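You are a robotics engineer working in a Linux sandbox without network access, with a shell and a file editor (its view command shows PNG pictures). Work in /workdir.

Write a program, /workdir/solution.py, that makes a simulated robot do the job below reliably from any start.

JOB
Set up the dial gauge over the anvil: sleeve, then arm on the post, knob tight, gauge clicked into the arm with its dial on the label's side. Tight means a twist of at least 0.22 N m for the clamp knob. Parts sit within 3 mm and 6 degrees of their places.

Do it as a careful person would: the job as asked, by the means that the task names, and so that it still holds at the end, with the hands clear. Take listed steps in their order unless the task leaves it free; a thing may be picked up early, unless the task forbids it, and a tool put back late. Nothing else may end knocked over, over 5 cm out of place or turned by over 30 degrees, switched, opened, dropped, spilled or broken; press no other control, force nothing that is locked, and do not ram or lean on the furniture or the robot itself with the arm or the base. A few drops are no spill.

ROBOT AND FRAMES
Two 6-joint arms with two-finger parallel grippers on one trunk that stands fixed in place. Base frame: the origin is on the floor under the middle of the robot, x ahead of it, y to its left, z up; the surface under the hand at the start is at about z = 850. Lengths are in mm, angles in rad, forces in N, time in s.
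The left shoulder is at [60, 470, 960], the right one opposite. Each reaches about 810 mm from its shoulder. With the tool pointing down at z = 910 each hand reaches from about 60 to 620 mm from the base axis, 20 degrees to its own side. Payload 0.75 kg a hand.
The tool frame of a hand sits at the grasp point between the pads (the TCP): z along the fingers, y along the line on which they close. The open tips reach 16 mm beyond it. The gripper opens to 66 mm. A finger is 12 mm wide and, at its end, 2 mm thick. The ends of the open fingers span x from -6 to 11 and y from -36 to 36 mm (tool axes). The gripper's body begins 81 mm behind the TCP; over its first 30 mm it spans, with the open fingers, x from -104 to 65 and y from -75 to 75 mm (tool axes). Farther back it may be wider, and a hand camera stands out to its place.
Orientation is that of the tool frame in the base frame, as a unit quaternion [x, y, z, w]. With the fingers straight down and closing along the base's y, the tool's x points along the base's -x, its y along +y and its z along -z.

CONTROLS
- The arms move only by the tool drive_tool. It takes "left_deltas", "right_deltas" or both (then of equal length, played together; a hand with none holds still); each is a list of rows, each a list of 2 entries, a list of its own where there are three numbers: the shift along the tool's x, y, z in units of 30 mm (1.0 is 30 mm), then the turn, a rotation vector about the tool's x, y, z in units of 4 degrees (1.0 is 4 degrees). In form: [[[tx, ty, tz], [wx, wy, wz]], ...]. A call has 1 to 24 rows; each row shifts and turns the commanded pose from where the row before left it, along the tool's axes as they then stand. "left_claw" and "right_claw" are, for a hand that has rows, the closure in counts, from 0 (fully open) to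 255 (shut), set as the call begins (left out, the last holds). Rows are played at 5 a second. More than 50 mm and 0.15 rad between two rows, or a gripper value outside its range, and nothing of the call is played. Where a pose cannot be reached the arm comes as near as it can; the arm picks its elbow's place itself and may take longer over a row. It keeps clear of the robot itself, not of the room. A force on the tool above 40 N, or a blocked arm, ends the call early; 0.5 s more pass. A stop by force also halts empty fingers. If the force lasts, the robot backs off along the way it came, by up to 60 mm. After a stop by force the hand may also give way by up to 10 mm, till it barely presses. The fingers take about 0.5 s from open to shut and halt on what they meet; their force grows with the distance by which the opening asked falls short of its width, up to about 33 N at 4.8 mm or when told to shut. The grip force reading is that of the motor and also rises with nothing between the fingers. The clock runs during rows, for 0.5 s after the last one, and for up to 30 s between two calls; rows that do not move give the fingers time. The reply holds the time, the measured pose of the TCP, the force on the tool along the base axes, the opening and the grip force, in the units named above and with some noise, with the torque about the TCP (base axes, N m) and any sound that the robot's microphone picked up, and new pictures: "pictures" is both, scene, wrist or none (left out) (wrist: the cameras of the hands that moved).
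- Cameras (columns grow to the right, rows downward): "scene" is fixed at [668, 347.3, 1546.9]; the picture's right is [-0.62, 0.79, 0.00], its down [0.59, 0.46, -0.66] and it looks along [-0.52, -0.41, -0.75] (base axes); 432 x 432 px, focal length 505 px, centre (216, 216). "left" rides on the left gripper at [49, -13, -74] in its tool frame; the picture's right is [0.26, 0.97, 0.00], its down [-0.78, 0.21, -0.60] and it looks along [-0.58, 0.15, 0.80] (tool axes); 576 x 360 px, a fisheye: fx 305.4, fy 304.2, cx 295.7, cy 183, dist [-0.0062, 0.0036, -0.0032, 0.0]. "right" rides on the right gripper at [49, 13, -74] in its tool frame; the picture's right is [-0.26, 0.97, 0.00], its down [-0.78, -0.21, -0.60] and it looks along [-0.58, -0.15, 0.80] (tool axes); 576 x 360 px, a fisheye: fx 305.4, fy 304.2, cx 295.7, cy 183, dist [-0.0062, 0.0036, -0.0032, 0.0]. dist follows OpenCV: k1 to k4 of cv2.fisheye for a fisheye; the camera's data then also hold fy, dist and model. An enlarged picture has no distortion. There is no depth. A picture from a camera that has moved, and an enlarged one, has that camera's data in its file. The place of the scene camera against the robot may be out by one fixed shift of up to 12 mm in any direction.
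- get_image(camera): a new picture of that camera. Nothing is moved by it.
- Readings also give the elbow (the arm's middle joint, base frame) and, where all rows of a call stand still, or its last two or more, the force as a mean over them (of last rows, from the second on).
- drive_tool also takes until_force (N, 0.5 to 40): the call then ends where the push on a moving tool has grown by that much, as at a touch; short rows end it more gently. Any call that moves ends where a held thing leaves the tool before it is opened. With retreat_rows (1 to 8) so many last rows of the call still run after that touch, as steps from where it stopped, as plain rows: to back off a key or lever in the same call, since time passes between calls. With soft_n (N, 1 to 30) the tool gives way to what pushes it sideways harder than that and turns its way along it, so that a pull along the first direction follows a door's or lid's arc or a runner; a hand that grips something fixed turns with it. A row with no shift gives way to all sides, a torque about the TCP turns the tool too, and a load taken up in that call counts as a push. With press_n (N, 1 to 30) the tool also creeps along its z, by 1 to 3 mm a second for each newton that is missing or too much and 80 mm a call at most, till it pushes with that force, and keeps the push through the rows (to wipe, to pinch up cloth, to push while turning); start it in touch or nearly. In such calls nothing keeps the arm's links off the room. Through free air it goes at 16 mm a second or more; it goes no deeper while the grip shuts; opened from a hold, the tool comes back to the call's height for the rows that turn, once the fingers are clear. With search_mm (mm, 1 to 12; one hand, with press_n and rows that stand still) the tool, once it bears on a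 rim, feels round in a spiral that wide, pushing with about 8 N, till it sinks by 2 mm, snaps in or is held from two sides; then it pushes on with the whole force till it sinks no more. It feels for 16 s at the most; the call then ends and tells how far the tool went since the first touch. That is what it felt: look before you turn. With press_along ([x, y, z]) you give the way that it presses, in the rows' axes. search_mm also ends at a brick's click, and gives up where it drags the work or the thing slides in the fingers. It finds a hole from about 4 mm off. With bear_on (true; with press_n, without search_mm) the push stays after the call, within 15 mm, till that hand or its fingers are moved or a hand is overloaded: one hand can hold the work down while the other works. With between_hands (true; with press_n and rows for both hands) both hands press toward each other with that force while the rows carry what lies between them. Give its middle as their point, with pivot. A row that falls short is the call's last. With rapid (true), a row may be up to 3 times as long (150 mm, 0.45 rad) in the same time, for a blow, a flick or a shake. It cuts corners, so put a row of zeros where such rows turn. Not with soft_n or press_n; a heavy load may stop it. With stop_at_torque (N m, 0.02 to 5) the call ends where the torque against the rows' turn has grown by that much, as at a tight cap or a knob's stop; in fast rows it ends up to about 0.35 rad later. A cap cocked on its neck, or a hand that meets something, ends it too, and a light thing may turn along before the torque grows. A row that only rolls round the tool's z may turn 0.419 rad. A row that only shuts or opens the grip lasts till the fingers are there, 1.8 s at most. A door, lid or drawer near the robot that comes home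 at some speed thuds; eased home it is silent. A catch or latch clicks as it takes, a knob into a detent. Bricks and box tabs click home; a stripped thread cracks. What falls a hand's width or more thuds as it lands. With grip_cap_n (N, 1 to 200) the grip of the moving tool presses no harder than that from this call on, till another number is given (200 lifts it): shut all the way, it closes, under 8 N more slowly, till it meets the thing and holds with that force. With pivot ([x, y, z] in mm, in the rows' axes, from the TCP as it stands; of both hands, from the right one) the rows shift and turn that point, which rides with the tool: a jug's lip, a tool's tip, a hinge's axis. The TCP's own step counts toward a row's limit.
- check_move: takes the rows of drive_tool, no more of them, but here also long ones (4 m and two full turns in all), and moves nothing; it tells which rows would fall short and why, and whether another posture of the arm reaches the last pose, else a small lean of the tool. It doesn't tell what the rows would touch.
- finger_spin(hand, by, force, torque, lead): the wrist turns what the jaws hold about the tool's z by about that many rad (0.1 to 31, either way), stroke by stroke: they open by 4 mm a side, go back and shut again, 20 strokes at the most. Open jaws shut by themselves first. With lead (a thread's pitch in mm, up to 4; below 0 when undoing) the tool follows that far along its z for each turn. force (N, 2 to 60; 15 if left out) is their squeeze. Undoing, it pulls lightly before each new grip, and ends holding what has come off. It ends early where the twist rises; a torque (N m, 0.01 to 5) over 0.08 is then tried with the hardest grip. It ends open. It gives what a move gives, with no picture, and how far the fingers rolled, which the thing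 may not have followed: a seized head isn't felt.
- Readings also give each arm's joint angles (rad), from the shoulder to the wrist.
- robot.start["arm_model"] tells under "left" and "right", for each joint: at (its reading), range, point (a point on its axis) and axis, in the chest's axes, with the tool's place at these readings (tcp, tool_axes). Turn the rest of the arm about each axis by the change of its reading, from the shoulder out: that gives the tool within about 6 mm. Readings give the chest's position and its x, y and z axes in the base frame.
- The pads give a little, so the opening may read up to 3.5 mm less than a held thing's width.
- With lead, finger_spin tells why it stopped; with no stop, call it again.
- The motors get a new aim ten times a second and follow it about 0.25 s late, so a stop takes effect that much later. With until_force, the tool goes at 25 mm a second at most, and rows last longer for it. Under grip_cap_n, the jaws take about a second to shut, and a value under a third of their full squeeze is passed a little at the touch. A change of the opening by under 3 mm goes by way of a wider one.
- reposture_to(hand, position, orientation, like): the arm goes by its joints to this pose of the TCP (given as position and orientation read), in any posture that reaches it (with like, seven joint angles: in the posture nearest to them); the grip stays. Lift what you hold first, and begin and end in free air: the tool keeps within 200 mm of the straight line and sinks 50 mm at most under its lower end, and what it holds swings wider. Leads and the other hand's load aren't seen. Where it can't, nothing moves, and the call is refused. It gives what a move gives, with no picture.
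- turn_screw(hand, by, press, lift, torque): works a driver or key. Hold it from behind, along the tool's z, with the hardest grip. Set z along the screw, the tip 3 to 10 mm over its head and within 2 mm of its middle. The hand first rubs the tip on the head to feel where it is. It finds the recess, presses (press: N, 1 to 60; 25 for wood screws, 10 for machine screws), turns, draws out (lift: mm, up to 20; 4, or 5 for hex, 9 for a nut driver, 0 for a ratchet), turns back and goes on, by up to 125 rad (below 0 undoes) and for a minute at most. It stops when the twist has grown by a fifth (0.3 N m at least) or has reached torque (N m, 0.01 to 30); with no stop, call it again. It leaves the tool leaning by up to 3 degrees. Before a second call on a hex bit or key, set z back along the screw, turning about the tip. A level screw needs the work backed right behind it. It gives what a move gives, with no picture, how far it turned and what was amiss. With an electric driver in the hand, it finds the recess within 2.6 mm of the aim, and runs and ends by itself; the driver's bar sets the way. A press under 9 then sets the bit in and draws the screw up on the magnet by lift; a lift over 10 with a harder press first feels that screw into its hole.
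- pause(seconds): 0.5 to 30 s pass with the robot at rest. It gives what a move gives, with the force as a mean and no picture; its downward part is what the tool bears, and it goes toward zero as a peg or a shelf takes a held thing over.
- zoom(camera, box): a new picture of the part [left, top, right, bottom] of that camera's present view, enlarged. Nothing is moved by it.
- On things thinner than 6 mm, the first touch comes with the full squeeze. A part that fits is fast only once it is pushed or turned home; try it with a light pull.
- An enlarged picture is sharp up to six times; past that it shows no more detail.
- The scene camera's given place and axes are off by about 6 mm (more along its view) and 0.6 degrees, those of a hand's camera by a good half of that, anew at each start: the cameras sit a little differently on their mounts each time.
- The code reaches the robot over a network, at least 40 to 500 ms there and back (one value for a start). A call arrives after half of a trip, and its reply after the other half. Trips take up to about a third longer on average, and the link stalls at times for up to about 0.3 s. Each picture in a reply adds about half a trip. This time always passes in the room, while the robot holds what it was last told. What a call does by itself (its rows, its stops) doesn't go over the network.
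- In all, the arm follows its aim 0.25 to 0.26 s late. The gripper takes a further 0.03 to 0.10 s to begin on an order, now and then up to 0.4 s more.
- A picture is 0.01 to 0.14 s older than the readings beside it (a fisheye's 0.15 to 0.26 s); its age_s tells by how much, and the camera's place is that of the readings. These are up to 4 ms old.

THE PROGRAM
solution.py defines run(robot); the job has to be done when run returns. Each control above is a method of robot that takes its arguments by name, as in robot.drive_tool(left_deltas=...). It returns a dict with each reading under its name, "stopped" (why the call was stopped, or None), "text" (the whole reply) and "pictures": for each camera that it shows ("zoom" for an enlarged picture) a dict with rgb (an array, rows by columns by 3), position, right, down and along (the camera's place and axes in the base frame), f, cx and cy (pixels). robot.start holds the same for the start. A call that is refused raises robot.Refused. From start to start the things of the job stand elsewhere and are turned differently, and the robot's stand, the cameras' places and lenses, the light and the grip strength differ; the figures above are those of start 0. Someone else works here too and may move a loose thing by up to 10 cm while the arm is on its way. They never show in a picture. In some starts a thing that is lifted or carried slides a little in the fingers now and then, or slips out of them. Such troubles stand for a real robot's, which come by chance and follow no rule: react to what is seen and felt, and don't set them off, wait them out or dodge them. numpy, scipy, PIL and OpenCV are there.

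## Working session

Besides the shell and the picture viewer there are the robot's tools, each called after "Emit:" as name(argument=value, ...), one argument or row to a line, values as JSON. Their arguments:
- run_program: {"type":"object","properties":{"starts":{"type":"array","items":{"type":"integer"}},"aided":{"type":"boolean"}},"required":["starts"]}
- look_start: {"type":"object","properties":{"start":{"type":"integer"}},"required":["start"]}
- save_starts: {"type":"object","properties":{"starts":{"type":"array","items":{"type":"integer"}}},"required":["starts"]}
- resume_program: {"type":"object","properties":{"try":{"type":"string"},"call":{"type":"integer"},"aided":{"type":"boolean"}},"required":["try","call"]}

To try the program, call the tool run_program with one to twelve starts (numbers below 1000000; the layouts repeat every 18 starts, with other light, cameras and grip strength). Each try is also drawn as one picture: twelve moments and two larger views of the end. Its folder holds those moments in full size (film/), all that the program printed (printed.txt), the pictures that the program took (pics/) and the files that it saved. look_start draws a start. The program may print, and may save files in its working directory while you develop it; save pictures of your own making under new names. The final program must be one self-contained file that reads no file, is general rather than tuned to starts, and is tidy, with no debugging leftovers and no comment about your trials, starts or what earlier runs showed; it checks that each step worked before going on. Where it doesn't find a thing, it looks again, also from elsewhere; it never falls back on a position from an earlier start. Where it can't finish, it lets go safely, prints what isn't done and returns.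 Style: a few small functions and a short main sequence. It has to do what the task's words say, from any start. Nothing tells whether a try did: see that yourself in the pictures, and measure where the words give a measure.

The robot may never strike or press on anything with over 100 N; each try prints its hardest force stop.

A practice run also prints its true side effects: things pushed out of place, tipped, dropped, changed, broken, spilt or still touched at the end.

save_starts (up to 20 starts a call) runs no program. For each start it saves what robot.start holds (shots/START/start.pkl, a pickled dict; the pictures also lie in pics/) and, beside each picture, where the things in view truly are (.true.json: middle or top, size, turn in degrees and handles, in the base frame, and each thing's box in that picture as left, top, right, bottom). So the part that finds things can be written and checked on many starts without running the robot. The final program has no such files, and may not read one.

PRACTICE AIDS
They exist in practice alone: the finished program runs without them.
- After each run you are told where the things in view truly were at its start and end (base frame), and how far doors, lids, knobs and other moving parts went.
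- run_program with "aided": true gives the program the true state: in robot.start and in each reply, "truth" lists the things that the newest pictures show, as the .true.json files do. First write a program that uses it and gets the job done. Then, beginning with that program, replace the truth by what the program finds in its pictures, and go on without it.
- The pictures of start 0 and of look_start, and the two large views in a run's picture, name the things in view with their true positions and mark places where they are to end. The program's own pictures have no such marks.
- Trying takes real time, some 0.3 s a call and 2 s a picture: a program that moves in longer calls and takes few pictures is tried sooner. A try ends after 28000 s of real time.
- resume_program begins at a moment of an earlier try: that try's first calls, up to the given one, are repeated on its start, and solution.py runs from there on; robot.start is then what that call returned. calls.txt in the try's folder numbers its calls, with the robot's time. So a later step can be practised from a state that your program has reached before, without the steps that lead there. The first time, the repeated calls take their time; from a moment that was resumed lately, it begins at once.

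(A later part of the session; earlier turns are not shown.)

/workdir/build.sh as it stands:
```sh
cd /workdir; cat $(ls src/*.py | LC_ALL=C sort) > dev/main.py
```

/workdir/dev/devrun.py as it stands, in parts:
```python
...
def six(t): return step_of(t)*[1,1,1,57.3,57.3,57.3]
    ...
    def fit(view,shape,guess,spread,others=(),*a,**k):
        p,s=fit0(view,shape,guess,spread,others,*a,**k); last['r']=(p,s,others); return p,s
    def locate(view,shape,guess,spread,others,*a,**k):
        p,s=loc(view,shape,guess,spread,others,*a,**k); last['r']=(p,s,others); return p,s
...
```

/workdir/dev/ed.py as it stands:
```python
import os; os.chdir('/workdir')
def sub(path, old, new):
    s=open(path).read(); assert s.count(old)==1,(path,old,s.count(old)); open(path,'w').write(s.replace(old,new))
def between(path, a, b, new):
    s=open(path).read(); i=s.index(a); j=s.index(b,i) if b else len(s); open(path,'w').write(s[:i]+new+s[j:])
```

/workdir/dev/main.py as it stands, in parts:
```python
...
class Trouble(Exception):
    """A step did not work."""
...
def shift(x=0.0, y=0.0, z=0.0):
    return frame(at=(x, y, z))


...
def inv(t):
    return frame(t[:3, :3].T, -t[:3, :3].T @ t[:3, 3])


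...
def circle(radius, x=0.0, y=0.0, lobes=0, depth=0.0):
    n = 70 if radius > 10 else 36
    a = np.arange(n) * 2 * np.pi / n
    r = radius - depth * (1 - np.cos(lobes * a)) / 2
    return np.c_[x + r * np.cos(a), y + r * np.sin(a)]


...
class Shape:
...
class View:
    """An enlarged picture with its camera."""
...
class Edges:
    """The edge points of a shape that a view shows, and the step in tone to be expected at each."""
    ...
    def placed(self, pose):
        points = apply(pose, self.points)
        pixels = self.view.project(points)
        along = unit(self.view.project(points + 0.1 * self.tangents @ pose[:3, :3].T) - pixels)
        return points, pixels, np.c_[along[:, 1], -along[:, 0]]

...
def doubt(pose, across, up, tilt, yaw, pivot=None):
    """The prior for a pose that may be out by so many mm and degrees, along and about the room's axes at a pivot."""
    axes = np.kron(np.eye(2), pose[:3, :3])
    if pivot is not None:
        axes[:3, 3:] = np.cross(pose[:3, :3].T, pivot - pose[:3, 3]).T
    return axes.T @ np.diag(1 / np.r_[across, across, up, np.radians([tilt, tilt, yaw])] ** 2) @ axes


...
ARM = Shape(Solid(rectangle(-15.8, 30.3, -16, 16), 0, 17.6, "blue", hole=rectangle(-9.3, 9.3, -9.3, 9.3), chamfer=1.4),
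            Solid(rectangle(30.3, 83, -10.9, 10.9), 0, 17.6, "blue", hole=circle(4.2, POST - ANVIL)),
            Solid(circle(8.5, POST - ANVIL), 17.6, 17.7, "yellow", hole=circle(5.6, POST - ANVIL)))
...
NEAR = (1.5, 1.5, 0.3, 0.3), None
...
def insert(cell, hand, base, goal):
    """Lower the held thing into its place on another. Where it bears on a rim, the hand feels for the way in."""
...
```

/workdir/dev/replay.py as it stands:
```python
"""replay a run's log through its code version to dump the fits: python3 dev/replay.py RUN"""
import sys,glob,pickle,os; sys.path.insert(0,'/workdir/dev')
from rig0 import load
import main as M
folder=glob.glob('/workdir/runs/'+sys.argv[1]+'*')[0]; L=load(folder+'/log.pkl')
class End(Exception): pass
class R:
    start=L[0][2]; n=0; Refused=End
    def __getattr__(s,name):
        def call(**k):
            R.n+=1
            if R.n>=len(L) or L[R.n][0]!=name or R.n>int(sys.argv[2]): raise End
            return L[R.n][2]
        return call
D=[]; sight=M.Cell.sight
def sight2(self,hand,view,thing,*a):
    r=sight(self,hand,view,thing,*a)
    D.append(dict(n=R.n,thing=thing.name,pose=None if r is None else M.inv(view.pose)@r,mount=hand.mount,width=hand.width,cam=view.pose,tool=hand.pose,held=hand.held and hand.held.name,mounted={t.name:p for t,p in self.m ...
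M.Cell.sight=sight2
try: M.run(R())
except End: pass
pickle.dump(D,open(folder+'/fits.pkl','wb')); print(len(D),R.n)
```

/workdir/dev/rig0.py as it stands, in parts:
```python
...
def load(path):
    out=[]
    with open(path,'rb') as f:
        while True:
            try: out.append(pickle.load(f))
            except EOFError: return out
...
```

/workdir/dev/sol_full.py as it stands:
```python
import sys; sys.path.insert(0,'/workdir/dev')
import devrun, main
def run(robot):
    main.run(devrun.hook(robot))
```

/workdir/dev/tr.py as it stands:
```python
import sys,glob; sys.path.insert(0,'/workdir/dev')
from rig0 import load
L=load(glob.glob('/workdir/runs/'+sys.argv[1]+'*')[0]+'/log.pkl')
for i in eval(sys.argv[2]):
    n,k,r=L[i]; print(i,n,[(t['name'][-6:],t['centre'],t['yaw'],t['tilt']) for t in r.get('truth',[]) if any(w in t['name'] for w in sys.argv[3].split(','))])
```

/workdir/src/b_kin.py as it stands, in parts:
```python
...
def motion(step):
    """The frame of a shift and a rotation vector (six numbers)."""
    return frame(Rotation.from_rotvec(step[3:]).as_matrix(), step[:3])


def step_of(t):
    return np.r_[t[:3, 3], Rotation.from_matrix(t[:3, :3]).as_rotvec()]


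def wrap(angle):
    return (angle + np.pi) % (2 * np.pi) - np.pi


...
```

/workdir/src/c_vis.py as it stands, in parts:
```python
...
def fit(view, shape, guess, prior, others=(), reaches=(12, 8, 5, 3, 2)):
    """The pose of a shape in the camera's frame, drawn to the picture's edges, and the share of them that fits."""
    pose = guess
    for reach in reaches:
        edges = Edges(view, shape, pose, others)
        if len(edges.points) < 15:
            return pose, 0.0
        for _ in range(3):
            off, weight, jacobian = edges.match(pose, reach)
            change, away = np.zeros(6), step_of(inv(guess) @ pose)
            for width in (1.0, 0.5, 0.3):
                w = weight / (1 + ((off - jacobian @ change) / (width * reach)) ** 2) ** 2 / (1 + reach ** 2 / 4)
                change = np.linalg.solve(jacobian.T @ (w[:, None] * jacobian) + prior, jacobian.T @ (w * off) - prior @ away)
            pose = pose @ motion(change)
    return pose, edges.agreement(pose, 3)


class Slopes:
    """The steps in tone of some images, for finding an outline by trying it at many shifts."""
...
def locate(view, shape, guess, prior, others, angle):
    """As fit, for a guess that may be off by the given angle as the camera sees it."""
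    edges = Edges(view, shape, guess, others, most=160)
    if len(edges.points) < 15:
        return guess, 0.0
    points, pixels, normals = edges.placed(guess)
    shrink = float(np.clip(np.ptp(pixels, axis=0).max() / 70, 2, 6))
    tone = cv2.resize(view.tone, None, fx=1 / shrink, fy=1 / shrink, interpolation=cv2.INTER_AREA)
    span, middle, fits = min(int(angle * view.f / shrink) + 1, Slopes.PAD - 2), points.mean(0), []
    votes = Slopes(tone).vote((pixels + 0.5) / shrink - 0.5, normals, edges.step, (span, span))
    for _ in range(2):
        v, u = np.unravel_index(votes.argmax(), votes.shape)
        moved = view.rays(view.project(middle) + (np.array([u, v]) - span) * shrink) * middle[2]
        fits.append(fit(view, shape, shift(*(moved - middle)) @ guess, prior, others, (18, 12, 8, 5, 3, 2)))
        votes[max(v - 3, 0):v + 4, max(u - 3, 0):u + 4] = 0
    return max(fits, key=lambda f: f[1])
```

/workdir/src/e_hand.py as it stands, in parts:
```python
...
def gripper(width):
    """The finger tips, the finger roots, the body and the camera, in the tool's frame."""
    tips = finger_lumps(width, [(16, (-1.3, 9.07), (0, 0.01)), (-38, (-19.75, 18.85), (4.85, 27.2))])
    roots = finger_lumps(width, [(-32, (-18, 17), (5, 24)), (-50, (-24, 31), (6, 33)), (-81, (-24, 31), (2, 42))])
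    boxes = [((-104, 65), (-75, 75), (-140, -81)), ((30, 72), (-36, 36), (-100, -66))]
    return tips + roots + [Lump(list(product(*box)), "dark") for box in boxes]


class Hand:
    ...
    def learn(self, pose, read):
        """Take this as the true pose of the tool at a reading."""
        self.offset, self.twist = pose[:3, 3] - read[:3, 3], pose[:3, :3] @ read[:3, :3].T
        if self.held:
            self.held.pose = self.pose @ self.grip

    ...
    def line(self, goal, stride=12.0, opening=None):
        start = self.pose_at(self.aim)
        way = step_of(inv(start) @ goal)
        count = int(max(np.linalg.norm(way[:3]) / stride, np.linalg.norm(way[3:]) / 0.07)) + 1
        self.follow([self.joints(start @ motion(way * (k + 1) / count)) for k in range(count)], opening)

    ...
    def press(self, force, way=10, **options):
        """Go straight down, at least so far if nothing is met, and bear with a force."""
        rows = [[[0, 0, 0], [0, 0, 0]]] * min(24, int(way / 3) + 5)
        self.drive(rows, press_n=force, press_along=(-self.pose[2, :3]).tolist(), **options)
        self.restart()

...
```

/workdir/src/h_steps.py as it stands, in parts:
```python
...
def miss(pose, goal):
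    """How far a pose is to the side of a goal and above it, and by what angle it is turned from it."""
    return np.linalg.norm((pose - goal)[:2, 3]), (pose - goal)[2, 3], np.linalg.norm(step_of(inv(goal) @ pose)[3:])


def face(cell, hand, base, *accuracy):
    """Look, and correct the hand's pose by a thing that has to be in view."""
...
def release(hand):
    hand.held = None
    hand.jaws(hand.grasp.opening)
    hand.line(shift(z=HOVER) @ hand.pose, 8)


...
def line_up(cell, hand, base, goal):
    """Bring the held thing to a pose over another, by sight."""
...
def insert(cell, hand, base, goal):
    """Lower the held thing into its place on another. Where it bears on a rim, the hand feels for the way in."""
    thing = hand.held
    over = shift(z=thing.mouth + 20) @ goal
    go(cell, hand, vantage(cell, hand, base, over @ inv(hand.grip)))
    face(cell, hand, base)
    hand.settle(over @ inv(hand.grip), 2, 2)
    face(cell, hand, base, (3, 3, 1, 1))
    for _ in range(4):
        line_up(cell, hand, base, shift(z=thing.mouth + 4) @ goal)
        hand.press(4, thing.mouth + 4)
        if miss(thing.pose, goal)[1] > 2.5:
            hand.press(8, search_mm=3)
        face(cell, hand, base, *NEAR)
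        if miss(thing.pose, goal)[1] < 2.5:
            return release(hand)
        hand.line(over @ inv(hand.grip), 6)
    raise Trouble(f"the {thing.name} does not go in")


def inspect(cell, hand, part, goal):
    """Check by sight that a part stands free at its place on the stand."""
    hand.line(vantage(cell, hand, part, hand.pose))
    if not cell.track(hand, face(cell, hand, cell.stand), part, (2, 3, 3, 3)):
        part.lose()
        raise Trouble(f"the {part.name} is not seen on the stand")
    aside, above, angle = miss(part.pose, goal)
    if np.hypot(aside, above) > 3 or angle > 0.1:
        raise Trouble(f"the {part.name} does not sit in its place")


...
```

View /workdir/tmp/a.png

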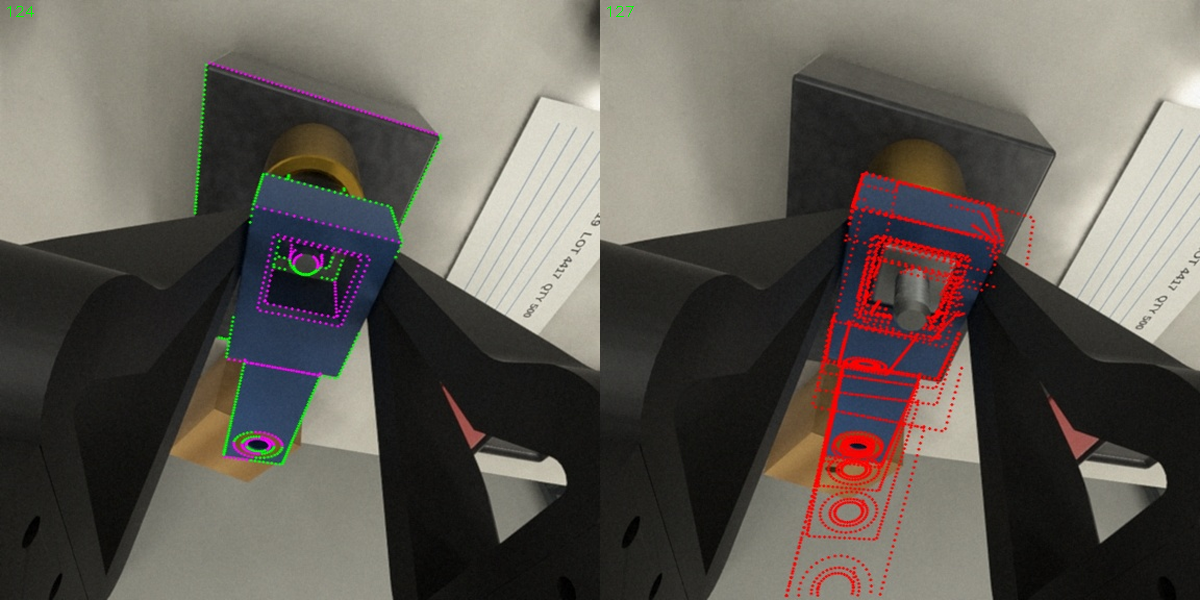

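```bash
cd /workdir && cat > dev/t1.py <<'E'
import sys,pickle; sys.path.insert(0,'/workdir/dev')
from devrun import *
from rig0 import load
L=load('runs/026_start7/log.pkl'); D=pickle.load(open('runs/023_start7/fits.pkl','rb'))
d=[x for x in D if x['n']==79 and x['thing']=='arm'][0]; P=d['pose']@shift(7,0,1)
H=[(Shape(*gripper(31)[:4]),inv(d['mount']))]
ims=[]
for n in [i for i in range(len(L)) if L[i][0]=='zoom'][-7:]:
    v=View(L[n][2]['pictures']['zoom']); pr=doubt(d['cam']@P,3,3,4,3)
    if not ims: P,s=locate(v,ARM,P,pr,H,.1)
    a,sa=locate(v,ARM,P,pr,H,.1); b,sb=fit(v,ARM,P,pr,H,(5,3,2)); c,sc=fit(v,ARM,P,pr,H)
    print(n+46,f'{sa:.2f} {sb:.2f} {sc:.2f}',six(inv(P)@a),six(inv(P)@b)); P=b
    im=v.rgb[...,::-1].copy(); im=cv2.resize(im,None,fx=2,fy=2,interpolation=cv2.INTER_CUBIC)
    for q in Edges(v,ARM,b,H,most=3000).placed(b)[1]: cv2.circle(im,tuple(((q*2+.5)*16).astype(int)),12,(0,255,0),-1,cv2.LINE_AA,4)
    ims.append(im[300:950,380:820])
cv2.imwrite('tmp/a.png',np.clip(np.hstack(ims[-3:])*1.4,0,255).astype(np.uint8))
E
python3 dev/t1.py
```

```text
105 0.72 0.73 0.72 [-0.0 -0.0  0.1 -0.0  0.0 -0.0] [-0.0 -0.0  0.0 -0.0  0.0 -0.0]
107 0.73 0.73 0.73 [-0.1  0.0  0.1  0.1 -0.0  0.0] [-0.1  0.0  0.0  0.1 -0.0  0.0]
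109 0.73 0.73 0.73 [ 0.2  0.0 -0.1 -0.0 -0.0  0.0] [ 0.1  0.0 -0.1 -0.0  0.0  0.0]
115 0.74 0.74 0.74 [-0.1  0.0  0.1  0.0  0.1  0.0] [-0.1  0.0  0.1  0.0  0.1  0.0]
118 0.75 0.74 0.75 [ 0.2  0.1 -0.2  0.3 -0.0  0.0] [ 0.2  0.1 -0.2  0.4 -0.1 -0.0]
124 0.74 0.73 0.73 [-0.1 -0.1  0.1 -0.2  0.1  0.0] [-0.1 -0.0  0.1 -0.2  0.0  0.0]
127 0.73 0.72 0.73 [-0.2 -0.1  0.2 -0.2  0.2  0.1] [-0.2 -0.1  0.2 -0.2  0.2  0.1]
```

View /workdir/tmp/a.png

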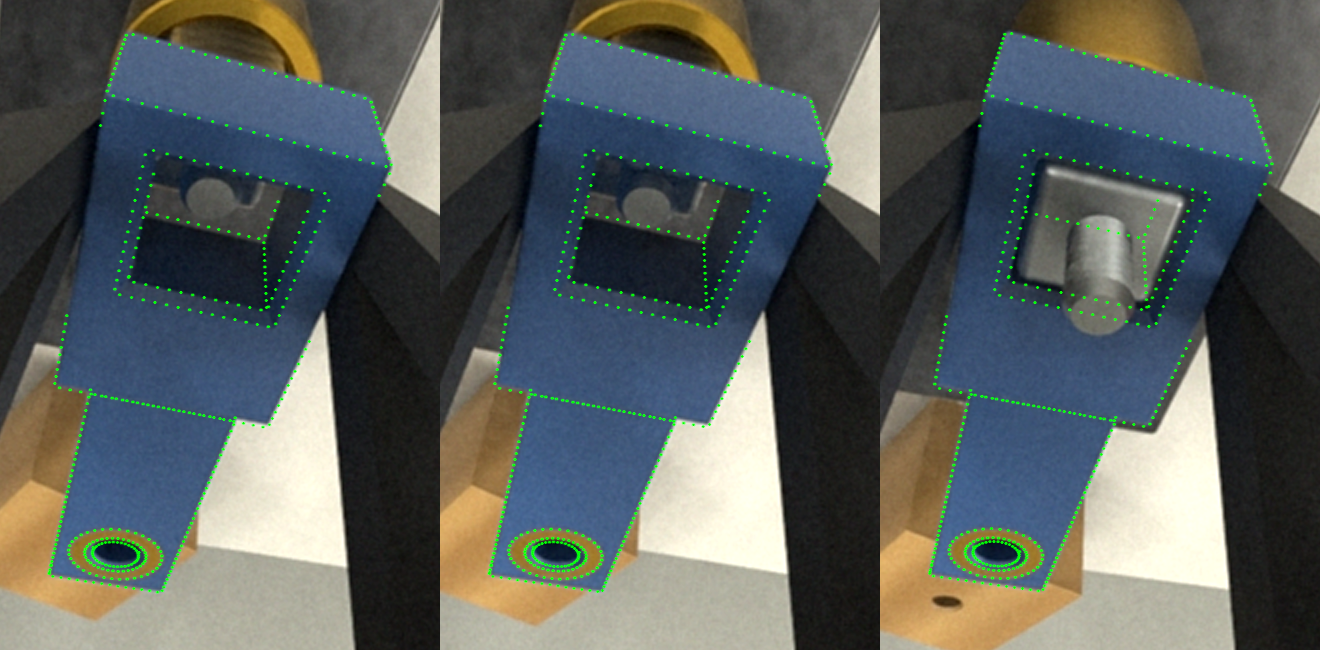

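```bash
cd /workdir && python3 - <<'E'
import sys; sys.path.insert(0,'/workdir/dev')
from ed import *
sub('src/b_kin.py','''def wrap(angle)''','''def rigid(t):
    """A frame, freed of the rounding errors that chains of products build up."""
    return motion(step_of(t))


def wrap(angle)''')
sub('src/e_hand.py','pose[:3, :3] @ read[:3, :3].T\n','rigid(pose @ inv(read))[:3, :3]\n')
sub('src/c_vis.py','''    pose = guess
    for reach''','''    pose = guess = rigid(guess)
    for reach''')
sub('src/c_vis.py','''points.mean(0), []
''','''points.mean(0), [fit(view, shape, guess, prior, others, (5, 3, 2))]
''')
E
sh build.sh; grep -n "span, middle" -A2 src/c_vis.py
```

```text
269:    span, middle, fits = min(int(angle * view.f / shrink) + 1, Slopes.PAD - 2), points.mean(0), [fit(view, shape, guess, prior, others, (5, 3, 2))]
270-    votes = Slopes(tone).vote((pixels + 0.5) / shrink - 0.5, normals, edges.step, (span, span))
271-    for _ in range(2):
```

Emit:
resume_program(
  try="023_start7",
  call=46,
  aided=true,
)

```text
start 7: the program crashed; ended at 433 s after 170 calls; force stops 0; side effects: gauge arm is still touched; picture: runs/027_start7/film.png
truly, at the start (base frame, mm): height sleeve middle [354.0, 181.0, 867.0], turned -174.0 degrees; gauge arm middle [297.0, 1.0, 859.0], turned 87.0 degrees; clamp knob middle [284.0, -133.0, 863.0], turned 158.0 degrees; dial gauge middle [266.0, 93.0, 860.0], turned 108.0 degrees; gauge rest middle [402.0, -134.0, 876.0], turned -114.0 degrees; gauge stand middle [405.0, 15.0, 902.0], turned -90.0 degrees; parts scale tare button middle [514.0, 145.0, 869.0], slid to -0.0 (shut 0.0, open 2.0); lot card middle [535.0, 35.0, 851.0], turned -86.0 degrees; ink pad middle [600.0, -100.0, 858.0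], turned -90.0 degrees; parts scale middle [600.0, 200.0, 859.0], turned -90.0 degrees; gap gauge middle [550.0, 348.0, 882.0], turned -82.0 degrees; granite surface plate middle [550.0, 380.0, 865.0], turned -90.0 degrees
truly, at the end (base frame, mm): height sleeve middle [418.0, 70.0, 907.0], turned 55.0 degrees; gauge arm middle [409.0, 32.0, 953.0], turned -96.0 degrees; clamp knob middle [284.0, -133.0, 863.0], turned 158.0 degrees; dial gauge middle [266.0, 93.0, 860.0], turned 108.0 degrees; gauge stand middle [415.0, 32.0, 902.0], turned -95.0 degrees; parts scale tare button middle [514.0, 145.0, 869.0], slid to -0.0 (shut 0.0, open 2.0); lot card middle [535.0, 35.0, 851.0], turned -86.0 degrees; gauge rest middle [402.0, -134.0, 876.0], turned -114.0 degrees; parts scale middle [600.0, 200.0, 859.0], turned -90.0 degrees; ink pad middle [600.0, -100.0, 858.0], turned -90.0 degrees; sponge middle [700.0, 30.0, 866.0]; rubber stamp middle [730.0, -110.0, 889.0], turned -90.0 degrees
truly, parts that move: parts scale tare button slides from 0 (shut) to 2 (open) mm: -0 at the start, -0 to -0 on the way, -0 at the end
0 0 | [406, 19] 22 t2 | [406, 19] 15 t1 | [405, 20] 0 t0 8s  it sank and bears again, or is 0.4 1.5 [405.0, 15.0]
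0 -1.5 | [406, 17] 20 t0 | [406, 15] 18 t1 | [405, 20] 0 t2 8s  it sank and bears again, or is 1.0 3.0 [405.0, 15.0]
0 1.5 | [405, 20] 18 t1 | [405, 19] 0 t1 0.5 -0.1 [405.0, 15.0]
1.5 0 | [406, 19] 20 t0 | [405, 19] 11 t1 | [405, 20] 0 t0 18s  0.8 2.2 [405.0, 16.0]
0 -2.5 | [410, 23] 18 t0 | [410, 22] 17 t0 | [410, 27] 2 t2 8s  it sank and bears again, or is 2.8 0.7 [409.0, 22.0]
0 2.5 | [411, 29] 21 t1 | [409, 26] 1 t1 0.9 0.1 [409.0, 22.0]
-1.5 -1.5 | [406, 25] 19 t0 | [409, 26] 2 t0 | [409, 27] 1 t1 17s  0.8 1.5 [409.0, 22.0]
Traceback (most recent call last):
  File "solution.py", line 11, in run
    M.line_up(cell,h,cell.stand,shift(dx,dy,20)@goal); a=tr(); g0=h.grip
    ~~~~~~~~~^^^^^^^^^^^^^^^^^^^^^^^^^^^^^^^^^^^^^^^^
  File "/workdir/dev/devrun.py", line 70, in g
    try: r=f(*a,**k)
           ~^^^^^^^^
  File "/workdir/dev/main.py", line 1142, in line_up
    raise Trouble(f"the {hand.held.name} cannot be lined up")
main.Trouble: the arm cannot be lined up
```

```bash
cd /workdir && python3 - <<'E'
import sys; sys.path.insert(0,'/workdir/dev')
from rig0 import load
L=load('/workdir/runs/027_start7/log.pkl'); prev=None
for i,(n,k,r) in enumerate(L):
    T={t['name']:t for t in r.get('truth',[])}
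    if 'gauge stand' in T:
        s=(T['gauge stand']['centre'],T['gauge stand']['yaw'],T['gauge stand']['tilt'])
        if s!=prev: print(i+46,n,{a:(b if 'deltas' not in a else len(b)) for a,b in k.items() if a!='press_along'},s,T.get('gauge arm',{}).get('centre'),T.get('gauge arm',{}).get('tilt'))
        prev=s
E
tail -32 runs/027_start7/out.txt | cut -c1-160
```

```text
46 start {} ([405.0, 15.0, 902.0], -90.0, 0) [297.0, 1.0, 859.0] 0
133 drive_tool {'press_n': 8, 'search_mm': 3, 'left_deltas': 8} ([405.0, 16.0, 902.0], -91.0, 0) [405.0, 20.0, 934.0] 0
135 drive_tool {'left_deltas': 5} ([405.0, 19.0, 902.0], -91.0, 0) [406.0, 24.0, 945.0] 2
137 drive_tool {'left_deltas': 6} ([406.0, 19.0, 902.0], -92.0, 0) [406.0, 24.0, 936.0] 2
138 drive_tool {'left_deltas': 6} ([406.0, 20.0, 902.0], -92.0, 0) [406.0, 24.0, 943.0] 2
139 drive_tool {'left_deltas': 6} ([409.0, 22.0, 902.0], -94.0, 0) [417.0, 31.0, 951.0] 1
164 drive_tool {'left_deltas': 6} ([408.0, 22.0, 902.0], -94.0, 0) [409.0, 26.0, 942.0] 1
182 drive_tool {'press_n': 8, 'search_mm': 3, 'left_deltas': 8} ([409.0, 22.0, 902.0], -94.0, 0) [409.0, 27.0, 935.0] 1
184 drive_tool {'left_deltas': 5} ([410.0, 26.0, 902.0], -95.0, 0) [411.0, 31.0, 945.0] 1
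187 drive_tool {'left_deltas': 6} ([415.0, 35.0, 902.0], -95.0, 0) [417.0, 39.0, 939.0] 3
203 drive_tool {'left_deltas': 6} ([415.0, 33.0, 902.0], -95.0, 0) [418.0, 32.0, 951.0] 1
211 drive_tool {'left_deltas': 6} ([415.0, 32.0, 902.0], -95.0, 0) [411.0, 32.0, 956.0] 1
[194]    drive l 6  [410.3  60.7 963.8] err [4.1 3.6 2.5] F [2.4 4.1 4.4] tq 0.01 w 31.1  
[195]    drive l 6  [409.6  60.9 960.9] err [ 3.4  3.8 -0.4] F [2.3 5.1 4.6] tq 0.05 w 31.1  
[196]    drive l 6  [408.8  60.9 962.3] err [2.6 3.8 1.0] F [2.3 5.1 5.0] tq 0.05 w 31.1  
[197]    drive l 6  [408.8  60.7 959.7] err [ 2.6  3.6 -1.6] F [-1.6  9.5  3.1] tq 0.01 w 31.1  
[198]   see l arm 0.77 438 [-0.0  0.0  0.1  0.1  0.1 -0.0] 
[198]   see l stand 0.48 205 [-0.2 -0.3  0.0 -0.0 -0.0 -0.2] 
[198]   miss 3.9 up -1.6 ang 0.4
[199]    drive l 6  [410.0  61.0 959.3] err [ 3.7  4.0 -1.9] F [-3.3 10.7  1.7] tq -0.00 w 31.1  
[200]    drive l 6  [410.2  60.9 960.5] err [ 3.9  3.9 -0.7] F [2.5 7.7 4.2] tq 0.02 w 31.1  
[201]    drive l 6  [410.3  60.5 962.9] err [4.0 3.5 1.7] F [5.3 8.4 7.2] tq -0.00 w 31.1  
[202]    drive l 6  [410.1  60.1 962.1] err [3.8 3.1 0.9] F [5.6 9.3 7.8] tq 0.03 w 31.1  
[203]    drive l 6  [408.8  58.6 959.4] err [ 2.5  1.6 -1.8] F [6.8 7.4 8.0] tq -0.02 w 31.1  
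[204]   see l arm 0.78 438 [-0.0  0.0  0.0  0.0 -0.0 -0.0] 
[204]   see l stand 0.67 190 [-0.8  3.5  0.4  0.2 -0.1 -0.1] 
[204]   miss 4.3 up -2.2 ang 0.6
[205]    drive l 6  [404.0  55.4 963.7] err [-2.3 -1.5  2.5] F [2.6 9.9 7.1] tq 0.11 w 31.1  
[206]    drive l 6  [403.7  55.4 958.9] err [-2.6 -1.5 -2.3] F [9.1 2.7 9.5] tq 0.07 w 31.1  
[207]    drive l 6  [403.0  55.5 965.0] err [-3.3 -1.4  3.8] F [ 2.9 10.2  8.2] tq 0.14 w 31.1  
[208]    drive l 6  [404.6  55.1 959.5] err [-1.7 -1.8 -1.7] F [2.4 7.8 5.4] tq 0.07 w 31.1  
[209]    drive l 6  [404.1  55.2 961.8] err [-2.2 -1.7  0.6] F [ 0.3 10.5  6.4] tq 0.07 w 31.1  
[210]   see l arm 0.77 440 [ 0.0 -0.0 -0.0  0.0 -0.0 -0.0] 
[210]   see l stand 0.86 167 [ 0.0  2.3 -0.0  0.1  0.0 -0.0] 
[210]   miss 5.5 up 1.1 ang 0.6
[211]    drive l 6  [403.6  53.1 963.8] err [-2.7 -3.9  2.5] F [1.8 6.6 6.0] tq 0.08 w 31.1  
[212]    drive l 6  [403.3  53.1 958.9] err [-3.0 -3.9 -2.4] F [-1.9  9.3  3.3] tq 0.06 w 31.1  
[213]    drive l 6  [403.3  53.1 960.7] err [-3.0 -3.9 -0.6] F [-1.5  6.0  1.0] tq 0.04 w 31.1  
[214]    drive l 6  [401.7  53.4 961.1] err [-4.6 -3.6 -0.2] F [2.5 2.4 4.3] tq 0.09 w 31.1  
[215]    drive l 6  [401.8  53.4 960.9] err [-4.5 -3.6 -0.4] F [2.7 1.0 4.7] tq 0.08 w 31.1  
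[216]   see l arm 0.77 439 [ 0.0 -0.1 -0.0  0.0 -0.0 -0.0] 
[216]   see l stand 0.88 168 [ 0.1  0.5 -0.2  0.0 -0.0  0.0] 
[216]   miss 7.0 up -0.1 ang 0.7
[216] TROUBLE line_up the arm cannot be lined up
```

```bash
cd /workdir && python3 - <<'E'
import sys; sys.path.insert(0,'/workdir/dev')
from ed import *
sub('src/c_vis.py','''    span, middle, fits = min(int(angle * view.f / shrink) + 1, Slopes.PAD - 2), points.mean(0), [fit(view, shape, guess, prior, others, (5, 3, 2))]
''','''    span, middle = min(int(angle * view.f / shrink) + 1, Slopes.PAD - 2), points.mean(0)
    fits = [fit(view, shape, guess, prior, others, (5, 3, 2))]
''')
between('src/h_steps.py','    for _ in range(4):\n        line_up','def inspect','''    for _ in range(4):
        line_up(cell, hand, base, shift(z=thing.mouth + 5) @ goal)
        hand.press(4, thing.mouth + 5)
        for _ in range(2):
            if miss(thing.pose, goal)[1] > 2.8:
                hand.press(8, search_mm=3)
        face(cell, hand, base, *NEAR)
        if miss(thing.pose, goal)[1] < 2.8:
            return release(hand)
        hand.line(over @ inv(hand.grip), 6)
        face(cell, hand, base)
    raise Trouble(f"the {thing.name} does not go in")


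''')
E
sh build.sh; cp dev/sol_full.py solution.py
```

```text
(no output)
```

Emit:
run_program(
  starts=[7],
  aided=true,
)

```text
start 7: the program ran to its end; ended at 750 s after 409 calls; force stops 0; side effects: none; picture: runs/028_start7/film.png
truly, at the start (base frame, mm): height sleeve middle [354.0, 181.0, 867.0], turned -174.0 degrees; gauge arm middle [297.0, 1.0, 859.0], turned 87.0 degrees; clamp knob middle [284.0, -133.0, 863.0], turned 158.0 degrees; dial gauge middle [266.0, 93.0, 860.0], turned 108.0 degrees; gauge rest middle [402.0, -134.0, 876.0], turned -114.0 degrees; gauge stand middle [405.0, 15.0, 902.0], turned -90.0 degrees; parts scale tare button middle [514.0, 145.0, 869.0], slid to -0.0 (shut 0.0, open 2.0); lot card middle [535.0, 35.0, 851.0], turned -86.0 degrees; ink pad middle [600.0, -100.0, 858.0], turned -90.0 degrees; parts scale middle [600.0, 200.0, 859.0], turned -90.0 degrees; gap gauge middle [550.0, 348.0, 882.0], turned -82.0 degrees; granite surface plate middle [550.0, 380.0, 865.0], turned -90.0 degrees
truly, at the end (base frame, mm): height sleeve middle [400.0, 69.0, 907.0], turned -158.0 degrees; gauge arm middle [408.0, 37.0, 934.0], turned -76.0 degrees; clamp knob middle [400.0, 69.0, 956.0], turned -123.0 degrees; dial gauge middle [416.0, -1.0, 954.0], turned -77.0 degrees; gauge rest middle [402.0, -134.0, 876.0], turned -114.0 degrees; gap gauge middle [550.0, 348.0, 882.0], turned -82.0 degrees; granite surface plate middle [550.0, 380.0, 865.0], turned -90.0 degrees; parts scale tare button middle [514.0, 145.0, 869.0], slid to -0.0 (shut 0.0, open 2.0); gauge stand middle [411.0, 33.0, 902.0], turned -74.0 degrees
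truly, parts that move: parts scale tare button slides from 0 (shut) to 2 (open) mm: -0 at the start, -0 to -0 on the way, -0 at the end
Trying again: the knob is not seen in the left hand.
```

View /workdir/runs/028_start7/film.png

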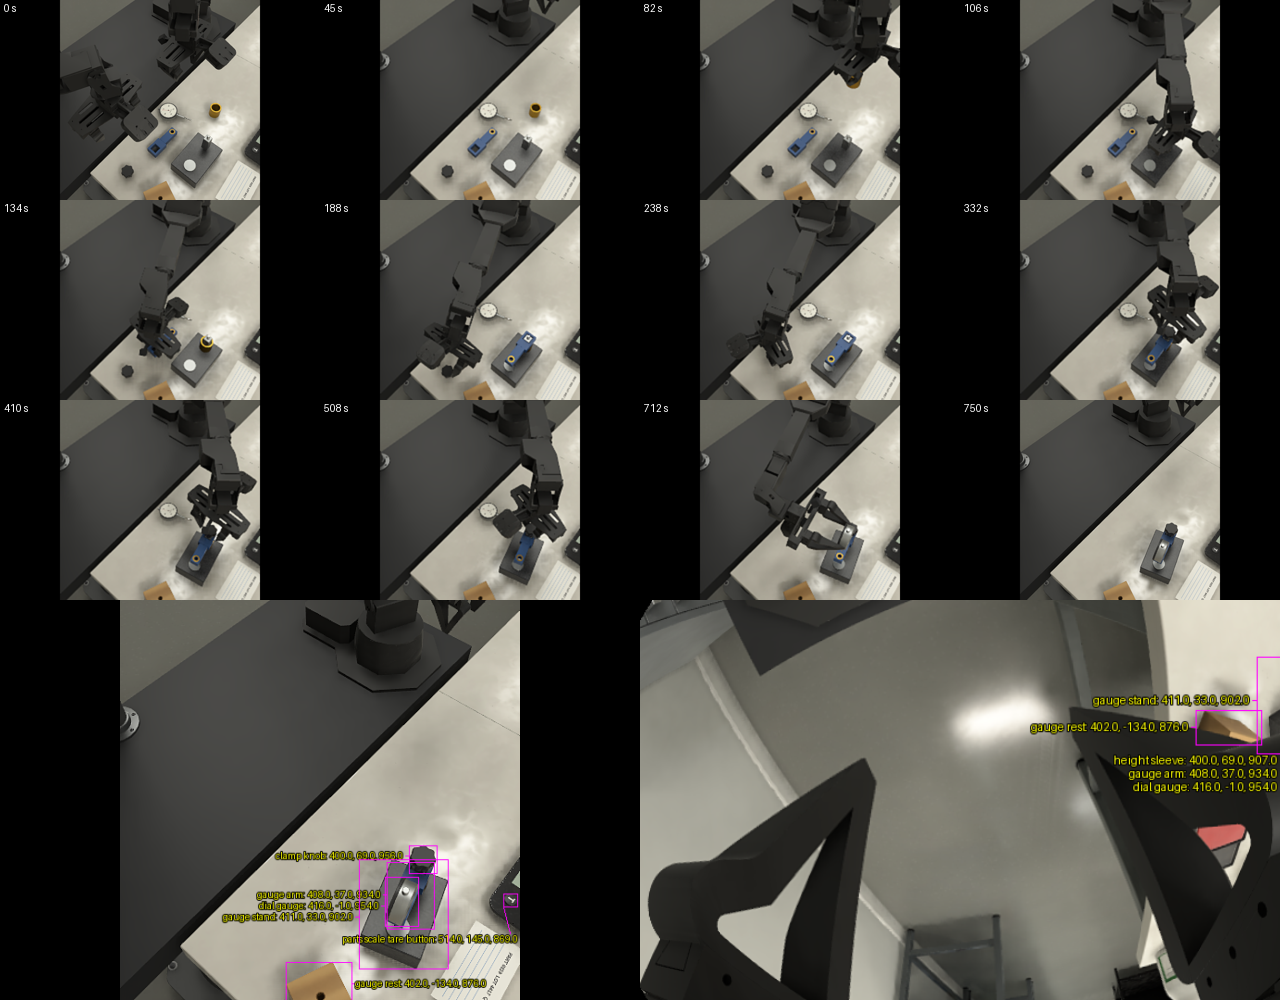

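```bash
cd /workdir && grep -v "drive . [0-9]*  \[.*[0-9]  $" runs/028_start7/out.txt | sed -n '/FIT_PART knob/,$p' | cut -c1-210 | head -150
```

```text
[80] FIT_PART knob
[80] checkpoint fit_partknob
[80] NEXT_MOVE knob
[80]   knob left -6 open 49 at [ 293.0 -135.8  850.0] tool z [ 0.1 -0.4 -0.9] -> stand [405.1  58.2 951.5] [ 0.4  0.0 -0.9]
[80] PICK
[83]   see l stand out of view
[83]   see l knob 0.83 150 [-6.8  7.8  4.9  0.5  0.8 -0.5] 
[83]   see l knob 0.84 150 [ 1.0 -0.8  4.8  0.6  0.8 -0.0] 
[83]   see l rest 0.69 68 [-5.2  5.6  0.3  0.6  0.8  1.5] 
[88]   see l knob 0.84 156 [ 0.7  0.0  0.3 -0.1  0.1  0.1] 
[95]   see l knob 0.77 143 [-0.9  1.0  0.9 -1.0 -0.4 -0.6] 
[95] INSERT left stand
[98]   see l knob 0.48 143 [ 0.0  0.0 -0.1 -0.0 -0.1  0.1] REJECTED
[98]   see l knob 0.39 145 [-2.3 -0.1  0.8  1.2 -5.3  1.1] REJECTED
[98]   see l knob 0.28 133 [ 0.3  0.1 -1.0 -1.2  2.2  0.3] REJECTED
[98]   see l knob 0.25 152 [-3.2 -0.4  1.8  0.8 -6.3 -0.9] REJECTED
[98]   see l knob 0.32 97 [ 0.9  0.0 -2.4  0.7 -1.7  0.1] REJECTED
[98]   see l knob 0.24 118 [-3.8 -1.0  0.9 -0.5  0.4  0.2] REJECTED
[98]   see l knob 0.34 88 [-0.3  0.0  1.5  0.1 -1.7  0.1] REJECTED
[98] TROUBLE insert the knob is not seen in the left hand
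[98] TROUBLE fit_part the knob is not seen in the left hand
[98] BACK_OFF
[99] SET_ASIDE left
[99] PUT_DOWN left
[102]   see l knob 0.77 143 [-0.1  0.2 -0.0 -0.0 -0.1 -0.3] 
[102]   see l stand out of view
[105]    drive l 8 {'press_n': 3} [262.7 -85.6 875.7] err [ 1.8 -3.0 -6.5] F [-0.1  2.1  6.5] tq 0.03 w 32.2  
[105] RELEASE left
[107] FIT_PART knob
[107] NEXT_MOVE knob
[107]   knob left -2 open 49 at [262.1 -83.2 849.5] tool z [-0.0 -0.2 -1.0] -> stand [405.1  58.2 951.5] [ 0.2  0.0 -1.0]
[107] PICK
[110]   see l stand out of view
[110]   see l knob 0.76 115 [-5.0 -1.8 -4.5  0.5  0.6 -1.3] 
[110]   see l knob 0.77 114 [ 0.4 -0.4 -5.1  0.3  0.5 -0.2] 
[115]   see l knob 0.79 119 [ 0.2 -2.0  2.9 -0.2  0.1  0.1] 
[120]   see l knob 0.82 115 [-0.3  1.5  0.5 -0.1  0.1  0.5] 
[120] INSERT left stand
[123]   see l knob 0.72 116 [-0.2 -0.0  0.2  0.2 -0.1  0.3] 
[123]   see l stand 0.88 812 [-2.6  6.4 -4.6 -0.4 -1.6 -0.6] 
[127]   see l knob 0.78 116 [0.0 0.0 0.0 0.0 0.1 0.0] 
[127]   see l stand 0.83 661 [ 0.5 -2.0 -0.2 -0.2 -0.1  0.6] 
[127] LINE_UP left stand
[131]   see l knob 0.76 115 [-0.0 -0.1 -0.0 -0.0 -0.2 -0.2] 
[131]   see l stand 0.76 550 [-0.1 -0.4  0.0 -0.1 -0.0  0.1] 
[131]   miss 0.6 up 0.0 ang 0.6
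[132]    drive l 8 {'press_n': 4} [407.9  58.0 976.0] err [ -0.4  -0.7 -10.3] F [ 8.0 -8.3  7.2] tq -0.11 w 32.6  
[132]   miss 0.5 up -0.9 ang 1.3
[132]   miss 0.5 up -0.9 ang 1.3
[133]   see l knob 0.69 110 [ 0.1 -0.1  0.0  0.7  1.1 -0.0] 
[133]   see l stand 0.73 500 [-0.2  0.2 -0.2  0.0 -0.1  0.1] 
[133]   miss 0.4 up -0.9 ang 0.9
[133] RELEASE left
[135] INSPECT left knob
[137]   see l stand 0.88 511 [ 0.0  0.6  0.5  0.3  0.1 -0.7] 
[137]   see l knob 0.71 114 [-0.5  0.4 -0.8 -0.1 -0.5 -0.3] 
[137]   miss 0.7 up -1.6 ang 1.3
[137] TIGHTEN
[137] checkpoint tighten
[137] LONGEST_STROKE
[137]   left lean 0.0 [285.0 540.0]
[140]   see l stand 0.86 618 [-1.1  0.7  1.9  0.5  0.3 -0.2] 
[147]   see l stand 0.91 261 [ 1.3  0.3 -1.2 -1.0 -0.4  0.4] 
[150]   see l stand 0.78 313 [-0.3 -1.2  0.4 -0.0  0.1  0.5] 
[172]   see l stand 0.89 289 [-3.7  1.5  0.0 -0.0 -0.0  2.3] 
[195]   see l stand 0.91 258 [-0.2  3.5  0.2  0.0  0.0  3.1] 
[217]   see l stand 0.89 257 [ 0.8  3.2  0.0  0.0 -0.1  4.1] 
[240]   see l stand 0.88 259 [-0.5  3.3 -0.0 -0.0 -0.1  3.6] 
[262]   see l stand 0.84 272 [-0.7  0.9 -0.0  0.0 -0.1  1.3] 
[285]   see l stand 0.86 258 [-0.3  1.0  0.1  0.0 -0.1  1.2] 
[308]   see l stand 0.83 273 [-0.3  0.1 -0.0  0.0 -0.1 -0.0] 
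[331]   see l stand 0.85 267 [-0.9  1.5  0.0  0.0 -0.1  1.0] 
[352]   see l stand 0.77 261 [-0.6  0.7 -0.1 -0.0 -0.0  0.3] 
[366] PULL_TIGHT left
[369] CHECK_CLAMP
[369] checkpoint check_clamp
[371]   see l stand 0.97 259 [ 0.6  0.1 -0.3  0.0 -0.2 -1.2] 
[371]   see l arm 0.92 311 [-0.3 -0.0  0.5 -0.1 -0.0 -2.8] 
[371]   see l knob 0.83 111 [ 0.4 -0.7  0.6  0.1  0.1  1.8] 
[371] FIT_PART gauge
[371] checkpoint fit_partgauge
[371] NEXT_MOVE gauge
[371]   gauge left -4 open 66.0 at [244.0  88.5 860.0] tool z [ 0.2  0.1 -1.0] -> stand [420.4   5.6 975.0] [ 0.9  0.3 -0.2]
[371] PICK
[374]   see l stand 0.69 543 [-2.6  7.5 -4.0  1.7  0.1  2.7] 
[374]   see l gauge 0.73 449 [ 0.2 -4.6  1.6 -0.5  1.3 -0.2] 
[374]   see l gauge 0.74 449 [ 1.9  0.8  1.6 -0.6  1.4  0.0] 
[379]   see l gauge 0.73 439 [ 0.1 -0.8  0.0  0.1 -0.1  0.3] 
[384]   see l gauge 0.71 394 [-0.2  0.5  0.6  0.2 -0.0  0.2] 
[384] INSERT left stand
[388]   see l gauge 0.65 394 [-0.0 -0.0 -0.1  0.0  0.2 -0.0] 
[388]   see l stand 0.82 806 [  3.1   4.1 -11.4   1.8   1.0  -2.0] 
[392]   see l gauge 0.69 395 [ 0.0 -0.0 -0.0 -0.5 -0.4 -0.0] 
[392]   see l stand 0.86 613 [-0.3 -3.3 -0.2 -0.2  0.2  0.2] 
[392] LINE_UP left stand
[396]   see l gauge 0.66 395 [-0.0  0.0  0.0  0.3  0.0 -0.1] 
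[396]   see l stand 0.85 563 [-0.2  0.1  0.6 -0.0  0.0  0.0] 
[396]   miss 1.3 up 0.2 ang 0.5
[399]   see l gauge 0.67 395 [ 0.0 -0.0 -0.0 -0.3 -0.2  0.1] 
[399]   see l stand 0.84 558 [-0.3  0.1 -0.1  0.0 -0.0  0.0] 
[399]   miss 0.1 up 1.3 ang 0.4
[400]    drive l 22 {'press_n': 4} [409.9   2.8 993.0] err [ -0.7   0.3 -33.4] F [-0.9  4.6  4.8] tq -0.13 w 53.3  
[400]   miss 0.5 up 19.9 ang 1.3
[401]    drive l 8 {'press_n': 8, 'search_mm': 3} [410.0   4.4 973.0] err [-0.0 -0.0  0.0] F [-0.5  0.9  0.2] tq 0.02 w 53.3 stopped in row 8 (left hand): it sank and bears again, or is held from two sides; the
[401]   miss 1.8 up -0.1 ang 1.5
[402]   see l gauge 0.63 348 [-0.1 -0.0  0.1  0.3  1.0  0.1] 
[402]   see l stand 0.72 290 [-0.3  1.5  0.0 -0.0  0.0  0.3] 
[402]   miss 0.3 up -0.2 ang 0.4
[402] RELEASE left
[404] INSPECT left gauge
[406]   see l stand 0.74 603 [ 2.8 -3.7 -0.5  0.2 -0.1 -1.3] 
[406]   see l gauge 0.75 451 [-0.2  3.6 -1.4 -1.4 -0.2 -0.5] 
[406]   miss 0.7 up -1.4 ang 1.4
```

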